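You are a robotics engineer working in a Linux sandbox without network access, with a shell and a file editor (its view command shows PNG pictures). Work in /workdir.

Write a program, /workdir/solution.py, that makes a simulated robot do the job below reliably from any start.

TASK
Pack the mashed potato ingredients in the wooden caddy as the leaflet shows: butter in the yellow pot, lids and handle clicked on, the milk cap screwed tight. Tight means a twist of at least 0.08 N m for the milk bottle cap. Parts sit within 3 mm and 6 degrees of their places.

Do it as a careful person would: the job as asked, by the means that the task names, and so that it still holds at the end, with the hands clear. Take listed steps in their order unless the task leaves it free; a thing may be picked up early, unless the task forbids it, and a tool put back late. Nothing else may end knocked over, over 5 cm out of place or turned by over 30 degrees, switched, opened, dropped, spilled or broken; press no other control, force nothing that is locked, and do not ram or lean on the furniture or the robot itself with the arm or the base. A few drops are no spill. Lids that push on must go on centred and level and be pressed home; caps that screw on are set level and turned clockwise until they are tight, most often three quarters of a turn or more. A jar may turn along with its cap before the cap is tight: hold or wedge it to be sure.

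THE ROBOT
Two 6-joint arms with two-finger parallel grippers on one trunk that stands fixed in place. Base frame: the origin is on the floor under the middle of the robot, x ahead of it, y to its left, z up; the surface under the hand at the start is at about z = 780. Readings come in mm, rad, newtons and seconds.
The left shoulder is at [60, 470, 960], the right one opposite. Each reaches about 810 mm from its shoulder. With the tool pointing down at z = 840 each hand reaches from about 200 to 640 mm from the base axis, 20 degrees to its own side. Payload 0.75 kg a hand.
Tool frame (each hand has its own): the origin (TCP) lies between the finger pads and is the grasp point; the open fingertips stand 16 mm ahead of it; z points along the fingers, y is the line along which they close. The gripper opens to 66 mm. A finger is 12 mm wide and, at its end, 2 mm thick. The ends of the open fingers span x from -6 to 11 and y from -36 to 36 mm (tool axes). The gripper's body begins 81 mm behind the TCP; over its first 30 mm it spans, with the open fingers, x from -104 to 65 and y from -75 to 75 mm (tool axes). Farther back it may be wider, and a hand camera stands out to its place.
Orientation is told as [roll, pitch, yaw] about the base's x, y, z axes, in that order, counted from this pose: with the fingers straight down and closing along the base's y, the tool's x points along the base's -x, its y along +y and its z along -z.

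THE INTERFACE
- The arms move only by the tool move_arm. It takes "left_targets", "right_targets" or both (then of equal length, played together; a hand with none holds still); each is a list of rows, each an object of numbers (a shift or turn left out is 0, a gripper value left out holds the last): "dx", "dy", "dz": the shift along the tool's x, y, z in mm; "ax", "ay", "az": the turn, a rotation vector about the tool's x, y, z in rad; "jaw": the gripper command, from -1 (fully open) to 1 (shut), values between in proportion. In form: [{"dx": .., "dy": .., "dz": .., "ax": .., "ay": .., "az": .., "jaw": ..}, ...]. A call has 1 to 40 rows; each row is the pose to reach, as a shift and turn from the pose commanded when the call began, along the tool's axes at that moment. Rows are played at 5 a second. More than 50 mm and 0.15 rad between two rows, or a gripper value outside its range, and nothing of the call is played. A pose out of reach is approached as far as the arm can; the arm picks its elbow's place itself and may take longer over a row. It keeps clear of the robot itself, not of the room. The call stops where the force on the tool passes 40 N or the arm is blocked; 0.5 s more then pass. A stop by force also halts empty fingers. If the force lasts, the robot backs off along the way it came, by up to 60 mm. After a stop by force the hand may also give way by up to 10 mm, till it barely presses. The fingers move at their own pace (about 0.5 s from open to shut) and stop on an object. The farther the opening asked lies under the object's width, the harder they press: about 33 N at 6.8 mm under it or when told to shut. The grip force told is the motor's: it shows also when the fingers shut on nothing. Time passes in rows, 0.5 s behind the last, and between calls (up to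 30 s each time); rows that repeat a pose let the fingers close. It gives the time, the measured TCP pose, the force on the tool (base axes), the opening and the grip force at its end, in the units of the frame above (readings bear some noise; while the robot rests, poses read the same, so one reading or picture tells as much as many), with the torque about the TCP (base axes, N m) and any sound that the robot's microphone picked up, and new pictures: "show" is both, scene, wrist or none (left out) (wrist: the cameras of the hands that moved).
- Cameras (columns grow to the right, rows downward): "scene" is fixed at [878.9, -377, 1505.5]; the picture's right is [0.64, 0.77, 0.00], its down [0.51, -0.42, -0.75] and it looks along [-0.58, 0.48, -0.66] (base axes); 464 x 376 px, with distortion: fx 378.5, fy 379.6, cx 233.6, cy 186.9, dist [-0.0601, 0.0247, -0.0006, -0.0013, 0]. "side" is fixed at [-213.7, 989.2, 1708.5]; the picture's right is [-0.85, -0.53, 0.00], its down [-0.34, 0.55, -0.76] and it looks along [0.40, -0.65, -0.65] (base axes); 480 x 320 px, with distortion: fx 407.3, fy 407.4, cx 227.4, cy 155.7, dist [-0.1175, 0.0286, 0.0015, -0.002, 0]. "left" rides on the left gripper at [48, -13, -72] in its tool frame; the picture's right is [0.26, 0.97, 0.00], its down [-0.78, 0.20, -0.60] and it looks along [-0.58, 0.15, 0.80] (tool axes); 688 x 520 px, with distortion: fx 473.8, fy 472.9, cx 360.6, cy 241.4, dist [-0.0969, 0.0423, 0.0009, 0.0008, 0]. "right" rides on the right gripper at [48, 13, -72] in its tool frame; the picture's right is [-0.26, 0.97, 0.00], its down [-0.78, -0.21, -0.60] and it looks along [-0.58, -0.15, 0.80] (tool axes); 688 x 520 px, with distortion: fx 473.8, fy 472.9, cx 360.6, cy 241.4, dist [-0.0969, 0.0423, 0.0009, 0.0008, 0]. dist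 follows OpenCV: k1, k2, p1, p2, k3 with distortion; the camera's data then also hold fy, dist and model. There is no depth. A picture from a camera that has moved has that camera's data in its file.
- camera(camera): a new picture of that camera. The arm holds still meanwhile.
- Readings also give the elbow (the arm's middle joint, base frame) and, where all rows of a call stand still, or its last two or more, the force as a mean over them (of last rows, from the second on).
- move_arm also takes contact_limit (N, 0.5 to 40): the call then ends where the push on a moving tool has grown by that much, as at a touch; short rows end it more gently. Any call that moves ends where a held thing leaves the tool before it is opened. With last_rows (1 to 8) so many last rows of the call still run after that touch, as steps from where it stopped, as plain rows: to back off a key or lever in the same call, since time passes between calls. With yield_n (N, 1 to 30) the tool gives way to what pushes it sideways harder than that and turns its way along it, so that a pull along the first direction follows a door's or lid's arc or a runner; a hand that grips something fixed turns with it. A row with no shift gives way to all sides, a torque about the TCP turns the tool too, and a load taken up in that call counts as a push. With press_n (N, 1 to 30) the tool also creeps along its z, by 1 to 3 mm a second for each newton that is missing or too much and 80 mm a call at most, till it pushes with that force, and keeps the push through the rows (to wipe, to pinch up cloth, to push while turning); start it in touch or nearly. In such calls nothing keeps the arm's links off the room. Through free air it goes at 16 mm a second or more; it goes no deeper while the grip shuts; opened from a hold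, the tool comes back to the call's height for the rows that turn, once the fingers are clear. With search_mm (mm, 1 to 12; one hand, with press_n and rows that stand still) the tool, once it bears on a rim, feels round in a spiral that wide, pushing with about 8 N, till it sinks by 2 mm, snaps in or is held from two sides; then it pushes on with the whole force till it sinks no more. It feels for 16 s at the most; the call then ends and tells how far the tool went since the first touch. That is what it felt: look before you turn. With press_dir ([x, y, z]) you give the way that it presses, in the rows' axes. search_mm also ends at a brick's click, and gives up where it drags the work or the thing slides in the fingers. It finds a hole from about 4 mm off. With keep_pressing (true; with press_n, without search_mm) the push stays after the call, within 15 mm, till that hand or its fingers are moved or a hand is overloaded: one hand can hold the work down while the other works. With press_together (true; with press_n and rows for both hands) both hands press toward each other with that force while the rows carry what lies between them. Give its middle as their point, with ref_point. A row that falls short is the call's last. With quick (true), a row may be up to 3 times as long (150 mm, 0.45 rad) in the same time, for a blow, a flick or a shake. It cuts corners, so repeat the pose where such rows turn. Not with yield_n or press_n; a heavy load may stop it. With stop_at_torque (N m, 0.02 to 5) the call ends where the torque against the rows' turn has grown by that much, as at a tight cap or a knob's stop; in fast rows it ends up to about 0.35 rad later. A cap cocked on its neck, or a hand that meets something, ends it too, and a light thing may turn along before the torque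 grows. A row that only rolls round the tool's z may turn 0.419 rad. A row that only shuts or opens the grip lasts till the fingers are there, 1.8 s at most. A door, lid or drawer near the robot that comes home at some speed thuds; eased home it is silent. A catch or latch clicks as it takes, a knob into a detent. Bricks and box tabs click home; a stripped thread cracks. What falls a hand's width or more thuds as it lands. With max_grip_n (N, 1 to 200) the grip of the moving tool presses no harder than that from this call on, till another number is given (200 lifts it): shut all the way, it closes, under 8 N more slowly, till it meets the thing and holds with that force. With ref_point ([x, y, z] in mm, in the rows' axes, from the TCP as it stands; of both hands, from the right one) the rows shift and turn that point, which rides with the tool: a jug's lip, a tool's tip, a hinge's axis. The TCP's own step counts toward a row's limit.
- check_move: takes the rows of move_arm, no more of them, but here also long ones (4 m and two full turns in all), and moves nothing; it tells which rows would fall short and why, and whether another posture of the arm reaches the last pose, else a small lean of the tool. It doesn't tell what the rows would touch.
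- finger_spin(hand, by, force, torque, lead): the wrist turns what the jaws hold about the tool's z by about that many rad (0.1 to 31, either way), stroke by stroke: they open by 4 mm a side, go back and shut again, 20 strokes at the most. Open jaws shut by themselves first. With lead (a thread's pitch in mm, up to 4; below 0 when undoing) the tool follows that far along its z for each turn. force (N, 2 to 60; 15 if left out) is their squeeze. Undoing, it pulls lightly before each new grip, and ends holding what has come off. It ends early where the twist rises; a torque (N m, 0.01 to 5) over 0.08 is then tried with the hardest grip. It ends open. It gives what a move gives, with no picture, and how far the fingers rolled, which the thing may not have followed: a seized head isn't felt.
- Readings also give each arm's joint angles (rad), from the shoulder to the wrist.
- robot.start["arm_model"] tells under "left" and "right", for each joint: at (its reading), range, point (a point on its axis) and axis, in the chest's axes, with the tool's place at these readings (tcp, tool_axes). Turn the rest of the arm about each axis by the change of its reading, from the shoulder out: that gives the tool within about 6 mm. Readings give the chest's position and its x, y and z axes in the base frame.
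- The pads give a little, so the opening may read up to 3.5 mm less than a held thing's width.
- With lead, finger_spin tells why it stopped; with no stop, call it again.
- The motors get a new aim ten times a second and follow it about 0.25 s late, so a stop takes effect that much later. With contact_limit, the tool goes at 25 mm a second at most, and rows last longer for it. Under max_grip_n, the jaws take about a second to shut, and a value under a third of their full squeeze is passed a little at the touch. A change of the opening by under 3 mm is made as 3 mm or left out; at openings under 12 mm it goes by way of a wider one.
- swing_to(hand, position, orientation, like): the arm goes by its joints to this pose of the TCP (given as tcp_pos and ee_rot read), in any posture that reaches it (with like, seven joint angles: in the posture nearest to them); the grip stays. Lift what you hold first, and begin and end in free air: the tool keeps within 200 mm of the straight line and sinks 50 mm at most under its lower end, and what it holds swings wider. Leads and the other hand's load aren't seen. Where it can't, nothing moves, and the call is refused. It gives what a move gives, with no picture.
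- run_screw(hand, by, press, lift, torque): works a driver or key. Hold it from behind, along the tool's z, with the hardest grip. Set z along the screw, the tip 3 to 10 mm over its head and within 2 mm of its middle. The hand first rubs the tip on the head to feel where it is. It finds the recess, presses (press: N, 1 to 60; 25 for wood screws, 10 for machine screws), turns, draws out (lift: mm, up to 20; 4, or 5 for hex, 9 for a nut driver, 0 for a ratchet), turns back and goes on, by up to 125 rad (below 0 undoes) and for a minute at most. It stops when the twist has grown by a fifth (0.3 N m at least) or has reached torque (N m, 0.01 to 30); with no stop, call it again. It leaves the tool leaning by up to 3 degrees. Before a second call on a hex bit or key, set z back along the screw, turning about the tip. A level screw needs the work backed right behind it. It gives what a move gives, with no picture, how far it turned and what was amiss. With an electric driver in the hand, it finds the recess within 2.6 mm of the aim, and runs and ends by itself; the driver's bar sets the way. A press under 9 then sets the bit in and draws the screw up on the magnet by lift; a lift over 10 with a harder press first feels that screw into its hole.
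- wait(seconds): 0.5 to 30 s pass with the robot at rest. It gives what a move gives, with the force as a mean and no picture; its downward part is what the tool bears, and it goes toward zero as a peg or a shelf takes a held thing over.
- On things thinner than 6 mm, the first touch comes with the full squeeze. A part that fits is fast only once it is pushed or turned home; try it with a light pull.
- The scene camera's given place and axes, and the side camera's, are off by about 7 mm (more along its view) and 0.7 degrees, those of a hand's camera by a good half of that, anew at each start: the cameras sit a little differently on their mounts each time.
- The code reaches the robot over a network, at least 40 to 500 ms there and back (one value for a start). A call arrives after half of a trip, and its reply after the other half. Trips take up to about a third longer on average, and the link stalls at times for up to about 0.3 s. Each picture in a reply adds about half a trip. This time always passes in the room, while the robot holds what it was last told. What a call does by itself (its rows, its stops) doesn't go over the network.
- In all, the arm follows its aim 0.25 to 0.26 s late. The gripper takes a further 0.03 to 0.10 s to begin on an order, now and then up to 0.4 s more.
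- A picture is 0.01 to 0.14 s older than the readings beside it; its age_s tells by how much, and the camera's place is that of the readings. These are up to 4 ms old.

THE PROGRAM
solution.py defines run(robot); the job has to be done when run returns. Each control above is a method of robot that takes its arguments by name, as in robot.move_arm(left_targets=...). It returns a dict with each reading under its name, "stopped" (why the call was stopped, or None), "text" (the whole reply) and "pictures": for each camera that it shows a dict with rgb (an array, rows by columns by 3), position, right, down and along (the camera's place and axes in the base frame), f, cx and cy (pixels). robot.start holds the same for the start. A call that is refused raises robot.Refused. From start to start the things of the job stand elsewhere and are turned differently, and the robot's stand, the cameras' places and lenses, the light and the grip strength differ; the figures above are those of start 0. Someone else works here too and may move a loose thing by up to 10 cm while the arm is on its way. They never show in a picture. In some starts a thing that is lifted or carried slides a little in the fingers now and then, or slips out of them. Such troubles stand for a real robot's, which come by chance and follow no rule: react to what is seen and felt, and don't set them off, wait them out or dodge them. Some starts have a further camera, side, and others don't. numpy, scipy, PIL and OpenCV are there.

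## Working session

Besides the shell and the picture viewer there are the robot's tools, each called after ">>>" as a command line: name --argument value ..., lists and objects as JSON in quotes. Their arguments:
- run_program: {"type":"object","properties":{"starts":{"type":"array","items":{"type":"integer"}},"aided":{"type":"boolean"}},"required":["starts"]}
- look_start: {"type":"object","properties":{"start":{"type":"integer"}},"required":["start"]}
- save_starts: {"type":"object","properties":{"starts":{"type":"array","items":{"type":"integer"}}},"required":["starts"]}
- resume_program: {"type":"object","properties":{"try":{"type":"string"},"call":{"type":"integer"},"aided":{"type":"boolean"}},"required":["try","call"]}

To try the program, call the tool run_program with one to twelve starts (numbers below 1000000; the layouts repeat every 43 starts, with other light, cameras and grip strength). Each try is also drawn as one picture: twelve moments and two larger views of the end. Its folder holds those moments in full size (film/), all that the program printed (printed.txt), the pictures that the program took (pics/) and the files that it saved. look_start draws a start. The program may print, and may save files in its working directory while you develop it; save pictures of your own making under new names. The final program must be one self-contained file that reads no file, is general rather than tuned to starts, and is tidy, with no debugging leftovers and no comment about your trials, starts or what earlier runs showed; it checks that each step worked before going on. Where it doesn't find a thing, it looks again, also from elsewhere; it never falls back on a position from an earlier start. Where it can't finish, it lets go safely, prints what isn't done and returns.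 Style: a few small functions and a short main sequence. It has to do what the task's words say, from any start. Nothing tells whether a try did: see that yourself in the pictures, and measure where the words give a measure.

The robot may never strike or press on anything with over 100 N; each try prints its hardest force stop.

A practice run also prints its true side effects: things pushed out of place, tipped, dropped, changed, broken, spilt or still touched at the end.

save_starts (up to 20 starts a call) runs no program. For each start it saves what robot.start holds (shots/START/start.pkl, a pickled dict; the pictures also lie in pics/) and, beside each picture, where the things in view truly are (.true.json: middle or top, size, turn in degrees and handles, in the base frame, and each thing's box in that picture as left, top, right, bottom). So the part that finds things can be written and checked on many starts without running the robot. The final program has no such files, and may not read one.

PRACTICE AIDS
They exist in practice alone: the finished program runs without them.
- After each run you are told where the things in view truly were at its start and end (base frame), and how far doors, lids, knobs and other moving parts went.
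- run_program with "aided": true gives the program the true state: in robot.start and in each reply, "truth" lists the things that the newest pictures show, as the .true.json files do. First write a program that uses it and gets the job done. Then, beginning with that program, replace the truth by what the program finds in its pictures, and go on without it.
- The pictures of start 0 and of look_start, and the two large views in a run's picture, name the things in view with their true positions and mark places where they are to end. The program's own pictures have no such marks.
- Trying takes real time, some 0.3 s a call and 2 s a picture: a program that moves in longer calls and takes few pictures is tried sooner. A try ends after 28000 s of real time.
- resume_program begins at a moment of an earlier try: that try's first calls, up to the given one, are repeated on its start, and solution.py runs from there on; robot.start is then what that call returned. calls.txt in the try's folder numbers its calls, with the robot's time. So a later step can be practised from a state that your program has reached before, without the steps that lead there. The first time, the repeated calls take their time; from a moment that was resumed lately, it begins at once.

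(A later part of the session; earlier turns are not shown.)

View /workdir/v/a.png

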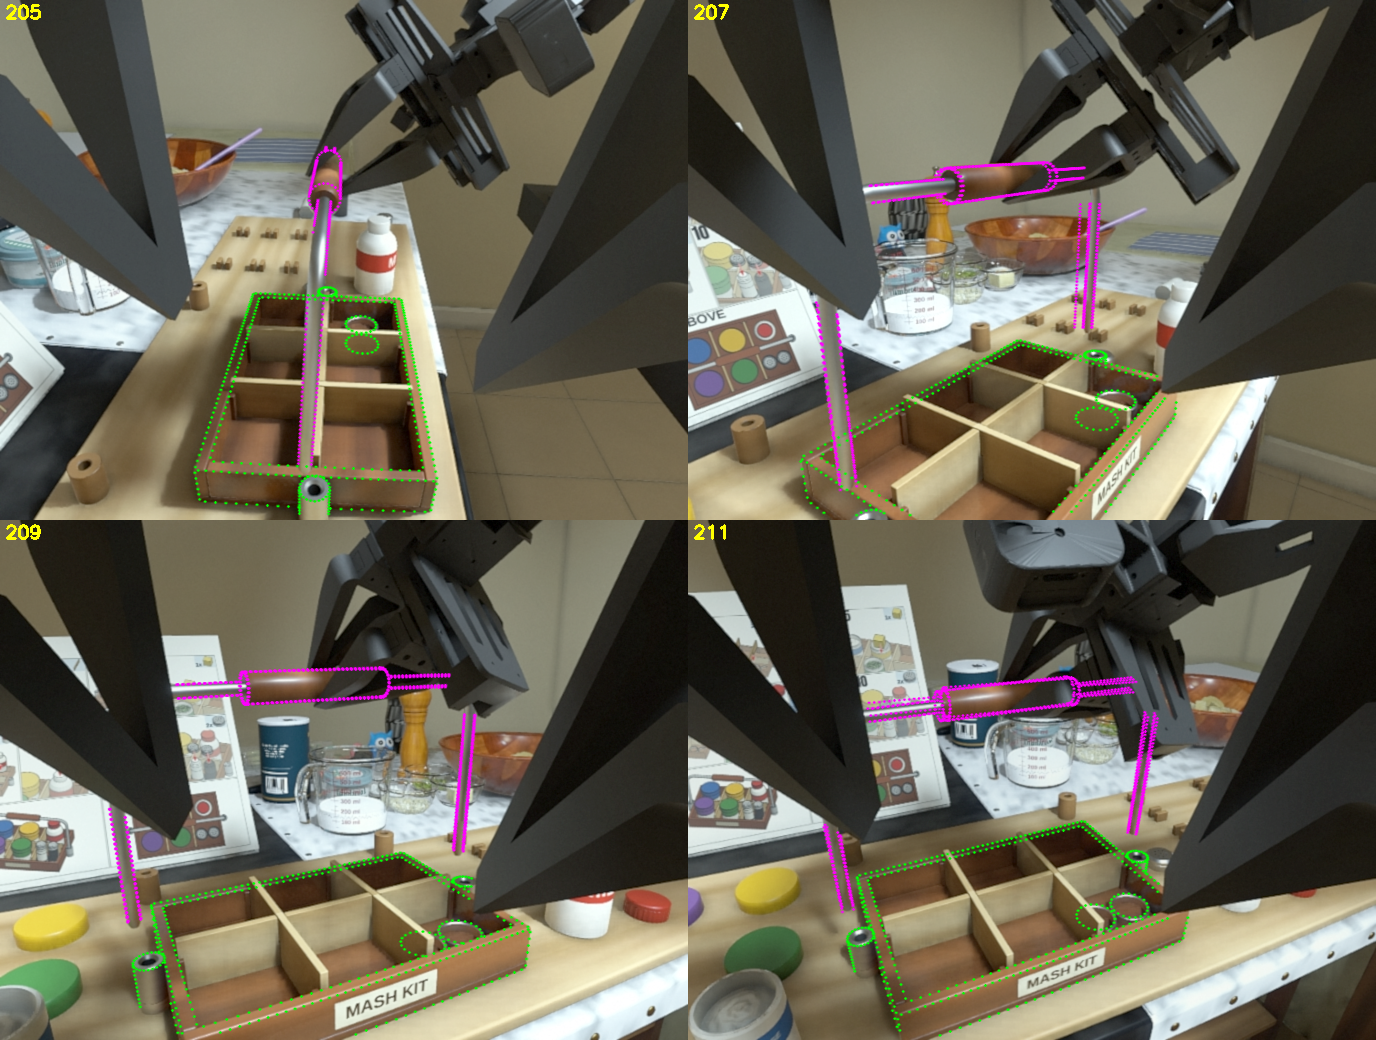

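```bash
cd /workdir && wc -l src/*.py *.py
```

```text
   232 src/a_geom.py
   206 src/b_model.py
   196 src/c_view.py
   208 src/d_arm.py
   181 src/e_find.py
   165 src/f_move.py
    58 src/g_survey.py
    84 src/h_grip.py
   157 src/i_carry.py
   186 src/j_fit.py
   139 src/k_pack.py
    10 an2.py
    16 an3.py
    40 ba.py
    13 bu.py
    49 ca.py
    67 cad.py
    26 ck.py
    26 col.py
     9 cov.py
   141 devlog.py
    89 dv.py
    25 e1.py
    20 e2.py
    40 e_.py
    65 eng.py
    19 explore.py
    18 fi.py
    13 fing.py
    43 fing2.py
    19 fr.py
    19 id.py
    18 kerr.py
    37 kfit.py
    24 kin0.py
  1812 lib.py
    22 loadlog.py
    27 m1.py
    21 m2.py
    59 m3.py
    14 mont.py
    16 off.py
    14 p2.py
    15 p3.py
     8 p4.py
     6 p5.py
    25 pl.py
    16 plot.py
    15 rc.py
     5 rp.py
    11 s1.py
    16 s2.py
  1980 solution.py
    20 t_a.py
    21 t_b.py
    15 t_c.py
    67 t_d.py
    27 t_e.py
    30 t_h.py
    30 t_id.py
    26 t_k.py
    16 t_survey.py
    61 t_tmp.py
    34 t_trim.py
    17 tr.py
     7 tri.py
    22 z1.py
  7133 total
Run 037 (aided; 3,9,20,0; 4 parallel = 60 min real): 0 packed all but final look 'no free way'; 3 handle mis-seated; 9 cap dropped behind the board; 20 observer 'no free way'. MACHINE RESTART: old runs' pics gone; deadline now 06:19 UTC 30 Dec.
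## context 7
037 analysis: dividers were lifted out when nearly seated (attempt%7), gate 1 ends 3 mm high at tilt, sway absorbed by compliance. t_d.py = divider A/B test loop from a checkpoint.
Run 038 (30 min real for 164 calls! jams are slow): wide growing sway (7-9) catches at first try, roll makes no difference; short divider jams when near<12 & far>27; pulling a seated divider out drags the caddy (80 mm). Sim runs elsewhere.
```

```bash
cd /workdir && cat src/a_geom.py src/b_model.py
```

```text
"""Packs the mash kit into its caddy, in the order of the leaflet.

All places are in the caddy's frame (mm): the origin lies under the caddy's middle on the board's top, x points away
from the robot, y to its left, z up. Each arm learns its own errors from pictures of the caddy and the board.
"""
from collections import namedtuple
from contextlib import suppress
from copy import copy
from functools import cached_property, lru_cache, partial
from itertools import chain, islice, product, takewhile
from operator import itemgetter

import cv2
import numpy as np
from scipy.spatial import ConvexHull
from scipy.spatial.transform import Rotation


# ---------------------------------------------------------------- poses

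X, Y, Z = np.eye(3)
first = itemgetter(0)
DOWN = np.diag([-1.0, 1.0, -1.0])


def turn(vector):
    return cv2.Rodrigues(np.asarray(vector, float))[0]


def pose(place=(0, 0, 0), axes=np.eye(3)):
    T = np.eye(4)
    T[:3, :3], T[:3, 3] = axes, place
    return T


def inverse(T):
    return pose(-T[:3, :3].T @ T[:3, 3], T[:3, :3].T)


def apply(T, points):
    return points @ T[:3, :3].T + T[:3, 3]


def from_twist(x):
    return pose(x[:3], turn(x[3:]))


def to_twist(T):
    return np.concatenate([T[:3, 3], Rotation.from_matrix(T[:3, :3]).as_rotvec()])


def shifted(T, by):
    return pose(T[:3, 3] + by, T[:3, :3])


def between(A, B, share):
    return A @ from_twist(to_twist(inverse(A) @ B) * share)


def strides(A, B, length, angle):
    """How many steps of at most that length and angle lie between two poses."""
    move = to_twist(inverse(A) @ B)
    return max(np.linalg.norm(move[:3]) / length, np.linalg.norm(move[3:]) / angle)


def spins(T, step):
    """The poses that T takes as it turns round its own z in such steps."""
    return T @ np.array([pose(axes=turn(spin * Z)) for spin in np.arange(0, 6.28, step)])


def levelled(T, height):
    """The upright pose nearest to T at that height."""
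    return pose([*T[:2, 3], height], turn(np.arctan2(T[1, 0] - T[0, 1], T[0, 0] + T[1, 1]) * Z))


def unit(v):
    return v / (np.linalg.norm(v, axis=-1, keepdims=True) + 1e-12)


def angle_between(a, b):
    return np.arccos(np.clip(unit(a) @ unit(b), -1, 1))


def spread(*deviations):
    return np.diag(np.square(deviations))


def in_outer_frame(T, covariance):
    """A twist's covariance in the frame T, told in the frame that T is given in."""
    R = T[:3, :3]
    A = np.block([[R, np.cross(T[:3, 3], R.T).T], [np.zeros((3, 3)), R]])
    return A @ covariance @ A.T


def slopes(function, x, steps):
    """The Jacobian of a pose-valued function, as twists in the outer frame."""
    back = inverse(function(x))
    return np.array([to_twist(function(x + d) @ back) / step for d, step in zip(np.diag(steps), steps)]).T


# ---------------------------------------------------------------- shapes

class Solid:
    """A convex body, for hiding and for collisions."""

    def __init__(self, corners):
        self.corners = np.array(corners, float)
        hull = ConvexHull(self.corners)
        self.planes = hull.equations[np.unique(hull.equations.round(4), axis=0, return_index=True)[1]]
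        self.facets = self.corners[hull.simplices]

    def moved(self, T):
        solid = copy(self)
        solid.corners, solid.facets, solid.planes = apply(T, self.corners), apply(T, self.facets), self.planes @ inverse(T)
        return solid

    def dots(self, gap):
        """Points on the surface, about that far apart."""
        found = [self.corners]
        for facet in self.facets:
            n = int(np.linalg.norm(facet - np.roll(facet, 1, axis=0), axis=1).max() / gap) + 1
            found.append(np.array([(i, j, n - i - j) for i in range(n + 1) for j in range(n + 1 - i)]) @ facet / n)
        found = np.vstack(found)
        return found[np.unique(np.round(found / gap), axis=0, return_index=True)[1]]

    def distance(self, points):
        return (points @ self.planes[:, :3].T + self.planes[:, 3]).max(-1)

    def hides(self, eye, points, grown):
        a = self.planes[:, :3] @ eye + self.planes[:, 3] - grown
        b = points @ self.planes[:, :3].T + self.planes[:, 3] - grown
        t = a / (a - b + 1e-12)
        enter = np.where((a > 0) & (b < 0), t, 0).max(1)
        leave = np.where((a < 0) & (b > 0), t, 1).min(1)
        return (enter < leave) & ~((a > 0) & (b > 0)).any(1)


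class Shape:
    """Solids, edge samples (point, direction) and the cones whose outlines show as edges."""

    def __init__(self, solids=(), lines=(), cones=()):
        self.solids, self.lines, self.cones = list(solids), list(lines), list(cones)

    def __add__(self, other):
        return Shape(self.solids + other.solids, self.lines + other.lines, self.cones + other.cones)

    def moved(self, T):
        return Shape([solid.moved(T) for solid in self.solids],
                     [np.c_[apply(T, rows[:, :3]), rows[:, 3:] @ T[:3, :3].T] for rows in self.lines],
                     [(T @ own, *sizes) for own, *sizes in self.cones])

    def edges(self, eye):
        found = list(self.lines)
        for T, r0, z0, r1, z1 in self.cones:
            x, y, z = apply(inverse(T), eye)
            cosine = (r0 + (r1 - r0) / (z1 - z0) * (z - z0)) / max(np.hypot(x, y), 1e-6)
            for side in (1, -1) if abs(cosine) < 1 else ():
                angle = np.arctan2(y, x) + side * np.arccos(cosine)
                out = np.array([np.cos(angle), np.sin(angle), 0])
                found.append(line(apply(T, r0 * out + z0 * Z), apply(T, r1 * out + z1 * Z), 3))
        return np.vstack(found)

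    def hides(self, eye, points, grown=-0.4):
        hidden = np.zeros(len(points), bool)
        for solid in self.solids:
            hidden |= solid.hides(eye, points, grown)
        return hidden

    def clearance(self, points, enough):
        """The least distance to the points, or `enough` if it is more."""
        for solid in self.solids:
            near = ((points > solid.corners.min(0) - enough) & (points < solid.corners.max(0) + enough)).all(1)
            enough = solid.distance(points[near]).min(initial=enough)
        return enough

    def dots(self, gap):
        return np.vstack([solid.dots(gap) for solid in self.solids])


def clearance(points, bodies, enough=15.0):
    """The least distance between points and (shape, pose) pairs, or `enough` if it is more."""
    for shape, T in bodies:
        own = apply(T, np.vstack([solid.corners for solid in shape.solids]))
        near = ((points > own.min(0) - enough) & (points < own.max(0) + enough)).all(1)
        if near.any():
            enough = shape.clearance(apply(inverse(T), points[near]), enough)
    return enough


def line(a, b, gap):
    a, b = np.array(a, float), np.array(b, float)
    n = max(int(np.linalg.norm(b - a) / gap), 1)
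    return np.c_[a + np.outer((np.arange(n) + 0.5) / n, b - a), np.tile(unit(b - a), (n, 1))]


def circle(radius, z, n, T=np.eye(4)):
    angle = np.arange(n) * 2 * np.pi / n
    out = np.c_[np.cos(angle), np.sin(angle), np.zeros(n)]
    return np.c_[apply(T, radius * out + z * Z), np.cross(Z, out) @ T[:3, :3].T]


def corners(xs, ys, zs):
    return np.array([[x, y, z] for x in xs for y in ys for z in zs], float)


def frame(xs, ys, z, gap):
    ring = corners(xs, ys, [z])[[0, 1, 3, 2]]
    return [line(a, b, gap) for a, b in zip(ring, np.roll(ring, 1, axis=0))]


def block(xs, ys, zs):
    return Shape([Solid(corners(xs, ys, zs))])


def box(xs, ys, zs, gap=3):
    uprights = [line(c, [c[0], c[1], zs[1]], gap) for c in corners(xs, ys, zs[:1])]
    return block(xs, ys, zs) + Shape(lines=frame(xs, ys, zs[0], gap) + frame(xs, ys, zs[1], gap) + uprights)


def prism(outline, ys):
    """A solid from an outline of (x, z) pairs."""
    return Shape([Solid([[x, y, z] for x, z in outline for y in ys])])


def turned(profile, rims, T=np.eye(4)):
    """A body of revolution from (radius, height) pairs; rims are the circles that show as edges."""
    shape = Shape(lines=[circle(r, z, int(10 + 1.4 * r), T) for r, z in rims])
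    for (r0, z0), (r1, z1) in zip(profile, profile[1:]):
        if z1 > z0:
            ends = np.vstack([circle(r0, z0, 16, T), circle(r1, z1, 16, T)])[:, :3]
            shape += Shape([Solid(ends)], cones=[(T, r0, z0, r1, z1)])
    return shape


# ---------------------------------------------------------------- the kit and the gripper

BOARD_X, BOARD_Y, TABLE = (-115.2, 175.2), (-420, 420), -12
WALL_TOP, FLOOR, SOCKET_Y, POST_X = 32.8, 6, 125.4, 145
DIVIDER_XS, DIVIDER_Y = (142.5, 97.5, 52.5), -280
OPEN, PAD, TIP = 66.0, np.array([3.6, 0, 10]), np.array([3.6, 0, 16])


def caddy_shape():
    outer, inner = ((-79.2, 79.2), (-116.3, 116.3)), ((-71.3, 71.3), (-108.4, 108.4))
    shape = Shape(lines=frame(*outer, WALL_TOP, 5) + frame(*inner, WALL_TOP, 6) + frame(*outer, 0.4, 7))
    shape.lines += [line(c, c + WALL_TOP * Z, 5) for c in corners(*outer, [0])]
    shape.lines += [circle(15.9, 15, 20, pose([-36.5, y, 0])) for y in (-57, -91.3)]
    shape += block(*outer, (0, FLOOR))
    for side in (1, -1):
        shape += block((side * inner[0][1], side * outer[0][1]), outer[1], (0, WALL_TOP))
        shape += block(outer[0], (side * inner[1][1], side * outer[1][1]), (0, WALL_TOP))
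        shape += turned([(9.6, 0), (9.6, 33.2)], [(9.6, 33.2)], pose([0, side * SOCKET_Y, 0]))
    return shape


def board_shape():
    shape = block(BOARD_X, BOARD_Y, (TABLE, -1.9)) + Shape(lines=frame(BOARD_X, BOARD_Y, -1.9, 8))
    for side in (1, -1):
        shape += turned([(10.9, 0), (10.9, 27)], [(10.9, 27), (10.9, 0.3)], pose([POST_X, side * SOCKET_Y, 0]))
    return shape


def room_shape():
    """What else the hands must keep clear of: the tops, the dividers' holders and the things behind the board."""
    shape = block(BOARD_X, BOARD_Y, (TABLE, 0)) + block((-900, 900), (-900, 900), (-200, TABLE))
    for x, y in product(DIVIDER_XS, (-55, 55)):
        shape += block((x - 10, x + 10), (DIVIDER_Y + y - 8, DIVIDER_Y + y + 8), (0, 13))
    shape += prism([(190, TABLE), (350, 250), (500, 250), (500, TABLE)], (10, 450))
    return shape + block((235, 600), (-430, 10), (TABLE, 150)) + block((205, 600), (-750, -425), (TABLE, 120))


@lru_cache(maxsize=None)
def finger_shape(gap):
    """Both fingers in the tool's frame."""
    blade = [[8.5, 0, 15.9], [-1.2, 0, 15.9], [8.5, 2.2, 15.9], [-1.2, 2.2, 15.9], [-23.4, 6.1, -45],
             [17, 19.4, -25], [17, 4, -25], [-30, 8, -64], [21, 35, -64], [-30, 35, -64]]
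    knuckle = [[x, y, z] for y in (4, 24) for x, z in ((16, -33), (22, -40), (25, -50), (24, -80), (-30, -80))]
    shape = Shape()
    for side in (1, -1):
        own = [(np.array(points) + gap / 2 * Y) * [1, side, 1] for points in (blade, knuckle)]
        outline = [line(own[0][a], own[0][b], 2) for a, b in ((1, 4), (2, 5), (0, 1))]
        shape += Shape([Solid(points) for points in own], outline)
    return shape


@lru_cache(maxsize=None)
def finger_dots(gap):
    return finger_shape(gap).dots(6)


PALM = (block((-35, 35), (-80, 80), (-116, -77)) + block((42, 74), (-28, 28), (-96, -61))
        + prism([(-119, -116), (-106, -88), (-35, -106), (-35, -140), (-66, -148)], (-29, 29))
        + block((-40, 40), (-40, 40), (-225, -116)))
FOREARM = block((-45, 45), (-45, 45), (-330, 0))
PALM_DOTS, FOREARM_DOTS = PALM.dots(13), FOREARM.dots(30)
CADDY, BOARD, ROOM = caddy_shape(), board_shape(), room_shape()
SCENE = CADDY + BOARD
POT_WALL = sum((block((21.6, 25), (-6.7, 6.7), (0, 55.8)).moved(T) for T in spins(np.eye(4), np.pi / 6)), Shape())


class Part:
    """A loose thing. Its frame has the origin in the middle of its foot; pose is None while it is not found."""

    squeeze, seat, spin_steps, depth, opening = 200, None, (np.pi / 12, np.pi / 12), 38, 7
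    leans = [(0, np.eye(4))]  # how the closing fingers may turn it, with a cost for each

    def __init__(self, name, kind, shape, side, place, hold):
        self.name, self.kind, self.shape, self.side, self.place = name, kind, shape, side, place
        self.hold, self.width = hold
        self.pose, self.packed, self.missed, self.dots = None, False, [], shape.dots(6)
        self.height = self.dots[:, 2].max()

    @property
    def goal(self):
        return self.seat.pose @ self.place

    @property
    def body(self):
        return self.shape, self.pose

    def seated(self, T):
        """Whether the part at T would rest on or in its seat."""
        miss = (T - self.goal)[:3, 3]
        return np.hypot(*miss[:2]) < 20 and miss[2] < 8

    def lose(self, place):
        """Notes that the part is no longer at the place where it was last known to be."""
        self.missed.append(place[:3, 3])
        self.pose, self.packed = None, False

    def grips(self):
        """Pairs of a cost and a pose of the tool in the part's frame."""
        return [(0, grip_pose(self.hold * Z, 0, tilt)) for tilt in TILTS]


class Round(Part):
    """A turned part; paint gives colours by stretches of its profile, as (radius, height, radius, height, colour)."""

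    def __init__(self, name, kind, colour, side, place, seat=None, squeeze=200):
        profile, rims, paint, hold = ROUND_KINDS[kind]
        self.depth = {"lid": 10, "cap": 12, "top": 8}.get(kind, 38)
        super().__init__(name, kind, turned(profile, rims), side, pose(place), (hold, 2 * profile[0][0]))
        self.profile, self.rims, self.seat, self.squeeze = profile, rims, seat, squeeze
        self.paint = [(*stretch[:4], stretch[4] or colour) for stretch in paint]


class Cube(Round):
    """The butter: sought like a round part, fitted and gripped by its faces."""

    spin_steps, opening = (np.pi / 2, np.pi / 12), 3
    leans = [(3 * abs(spin), pose(axes=turn(spin * Z))) for spin in (0, 0.2, -0.2, 0.4, -0.4)]

    def __init__(self, name, seat):
        super().__init__(name, "cube", "butter", 1, (0, 0, 16), seat, squeeze=4)
        self.shape, self.width = box((-12.2, 12.2), (-12.2, 12.2), (0.3, 24.7)), 25


class Divider(Part):
    """A slotted plate that runs along its own x; it starts in its holder."""

    spin_steps = np.pi, np.pi
    leans = [(16 * lean, pose(8 * Z, turn(-lean * X)) @ pose(-8 * Z)) for lean in (0, 0.06, 0.11, 0.15, 0.19)]

    def __init__(self, name, half, slots, start_x, place):
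        ends = [-half] + [slot + side * 3.25 for slot in slots for side in (-1, 1)] + [half]
        bridge, shape = (0.2, 19) if slots[0] else (19, 37.8), Shape()
        for k, xs in enumerate(zip(ends, ends[1:])):
            shape += box(xs, (-2.5, 2.5), bridge if k % 2 else (0.2, 37.8), 4)
        super().__init__(name, "divider", shape, -1, place, (29, 5))
        self.half, self.slots, self.depth = half, slots, 26 if slots[0] else 38
        self.pose = pose([start_x, DIVIDER_Y, 0], turn(np.pi / 2 * Z))

    def grips(self):
        spots = [x for x in range(-80, 81, 10) if abs(x) < self.half - 15 and min(abs(x - np.array(self.slots))) > 12]
        return [((x / 60) ** 2, grip_pose([x, 0, self.hold], 0, tilt)) for x in spots for tilt in TILTS]


class Handle(Part):
    """The bow of steel tube; it runs along its own x and starts in its posts."""

    spin_steps = np.pi, np.pi

    def __init__(self):
        bar = pose([0, 0, 140], turn(np.pi / 2 * Y))
        shape = turned([(9.4, -47), (9.4, 47)], [(9.4, -47), (9.4, 47)], bar)
        for side in (1, -1):
            shape += turned([(3.8, 2), (3.8, 118)], [], pose([side * SOCKET_Y, 0, 0]))
            shape += turned(sorted([(3.8, side * 50), (3.8, side * 105)]), [], bar)
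            shape += Shape([Solid(corners([side * 103], (-4, 4), (136, 144)).tolist()
                                  + corners([side * 121, side * 129], (-4, 4), (116, 136)).tolist())])
        across = turn(np.pi / 2 * Z)
        super().__init__("handle", "handle", shape, -1, pose([0, 0, 8], across), (140, 19.4))
        self.pose, self.depth, self.half = pose([POST_X, 0, 0], across), 23, SOCKET_Y

    def grips(self):
        return [(0, grip_pose(self.hold * Z, roll, tilt) @ pose(5 * Z)) for tilt in TILTS[::2] for roll in TILTS[::2]]


TILTS = np.radians(np.arange(-70, 71, 5))
ROUND_KINDS = {
    "pot": ([(25, 0), (25, 54), (23.5, 55.8)], [(24.8, 0.5), (25, 28.1), (25, 44.6), (25.1, 54.1), (21.6, 55.8)],
            [(25, 3, 25, 25, "white"), (25, 31, 25, 42, None), (25, 33, 25, 40, None), (25, 47, 25, 53, "white")], 44),
    "lid": ([(27.9, 0), (27.9, 11.2)], [(27.9, 0), (27.8, 11.2)], [(28, 3, 28, 9, None), (24, 12, 8, 12, None)], 8),
    "cube": ([(14, 0), (14, 25)], [(14, 0), (14, 25)], [(13, 5, 13, 20, None), (9, 25, 3, 25, None)], 22.5),
    "bottle": ([(24.2, 0), (24.2, 60), (21.6, 67.5), (19, 72), (12.8, 76), (12.8, 91)],
               [(24.2, 2.1), (24.2, 32.7), (24.2, 55.4), (12.7, 91)],
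               [(24, 6, 24, 28, "white"), (24, 36, 24, 52, None), (23, 62, 16, 74, "white"), (9, 91, 3, 91, "white")], 50),
    "cap": ([(17.4, 0), (17.4, 13.7)], [(17, 0), (17.4, 13.7)], [(17, 3, 17, 11, None), (14, 14, 4, 14, None)], 9),
    "shaker": ([(14, 0), (14, 56.3), (11.6, 56.3), (11.6, 61), (9.8, 63.2)], [(14, 1.1), (14, 56.3), (9.7, 63.2)],
               [(14, 5, 14, 25, None), (14, 30, 14, 52, None), (8, 63, 3, 63, None)], 45),
    "top": ([(14.3, 0), (14.3, 11), (12.2, 13.2)], [(14.3, 0.5), (14.3, 11), (11.8, 13.2)], [(11, 13, 4, 13, None)], 8),
}


def grip_pose(point, roll, tilt):
    """The tool's pose with its pads on a point, closing along y; a tilt above zero lowers the camera's side."""
    return pose(point, turn(roll * X) @ turn(-tilt * Y) @ DOWN) @ pose(-PAD)


def kit():
    """The caddy, then the parts in the order of the leaflet."""
    caddy = Part("caddy", "caddy", CADDY, 0, None, (0, 0))
    caddy.pose, caddy.packed = np.eye(4), True
    dividers = [Divider("long divider", 108, [-37, 37], DIVIDER_XS[0], pose([0, 0, FLOOR], turn(np.pi / 2 * Z))),
                Divider("left short divider", 71, [0], DIVIDER_XS[2], pose([0, 37, FLOOR])),
                Divider("right short divider", 71, [0], DIVIDER_XS[1], pose([0, -37, FLOOR]))]
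    cells = {"yellow": (37, 0), "green": (-37, 0), "blue": (37, 74), "purple": (-37, 74)}
    pots = {colour: Round(colour + " pot", "pot", colour, 1, (*cell, FLOOR)) for colour, cell in cells.items()}
    lids = [Round(colour + " lid", "lid", colour, 1, (0, 0, 48), pot) for colour, pot in pots.items()]
    bottle = Round("milk bottle", "bottle", "red", -1, (37, -74, FLOOR))
    shakers = [Round("salt", "shaker", "white", -1, (-36.7, -57, FLOOR)),
               Round("pepper", "shaker", "dark", -1, (-36.7, -91.2, FLOOR))]
    tops = [Round(shaker.name + " top", "top", "steel", -1, (0, 0, 56.3), shaker) for shaker in shakers]
    parts = [*dividers, *pots.values(), Cube("butter", pots["yellow"]), *lids, bottle,
             Round("milk cap", "cap", "red", -1, (0, 0, 80), bottle), *shakers, *tops, Handle()]
    for part in parts:
        part.seat = part.seat or caddy
    return [caddy, *parts]
```

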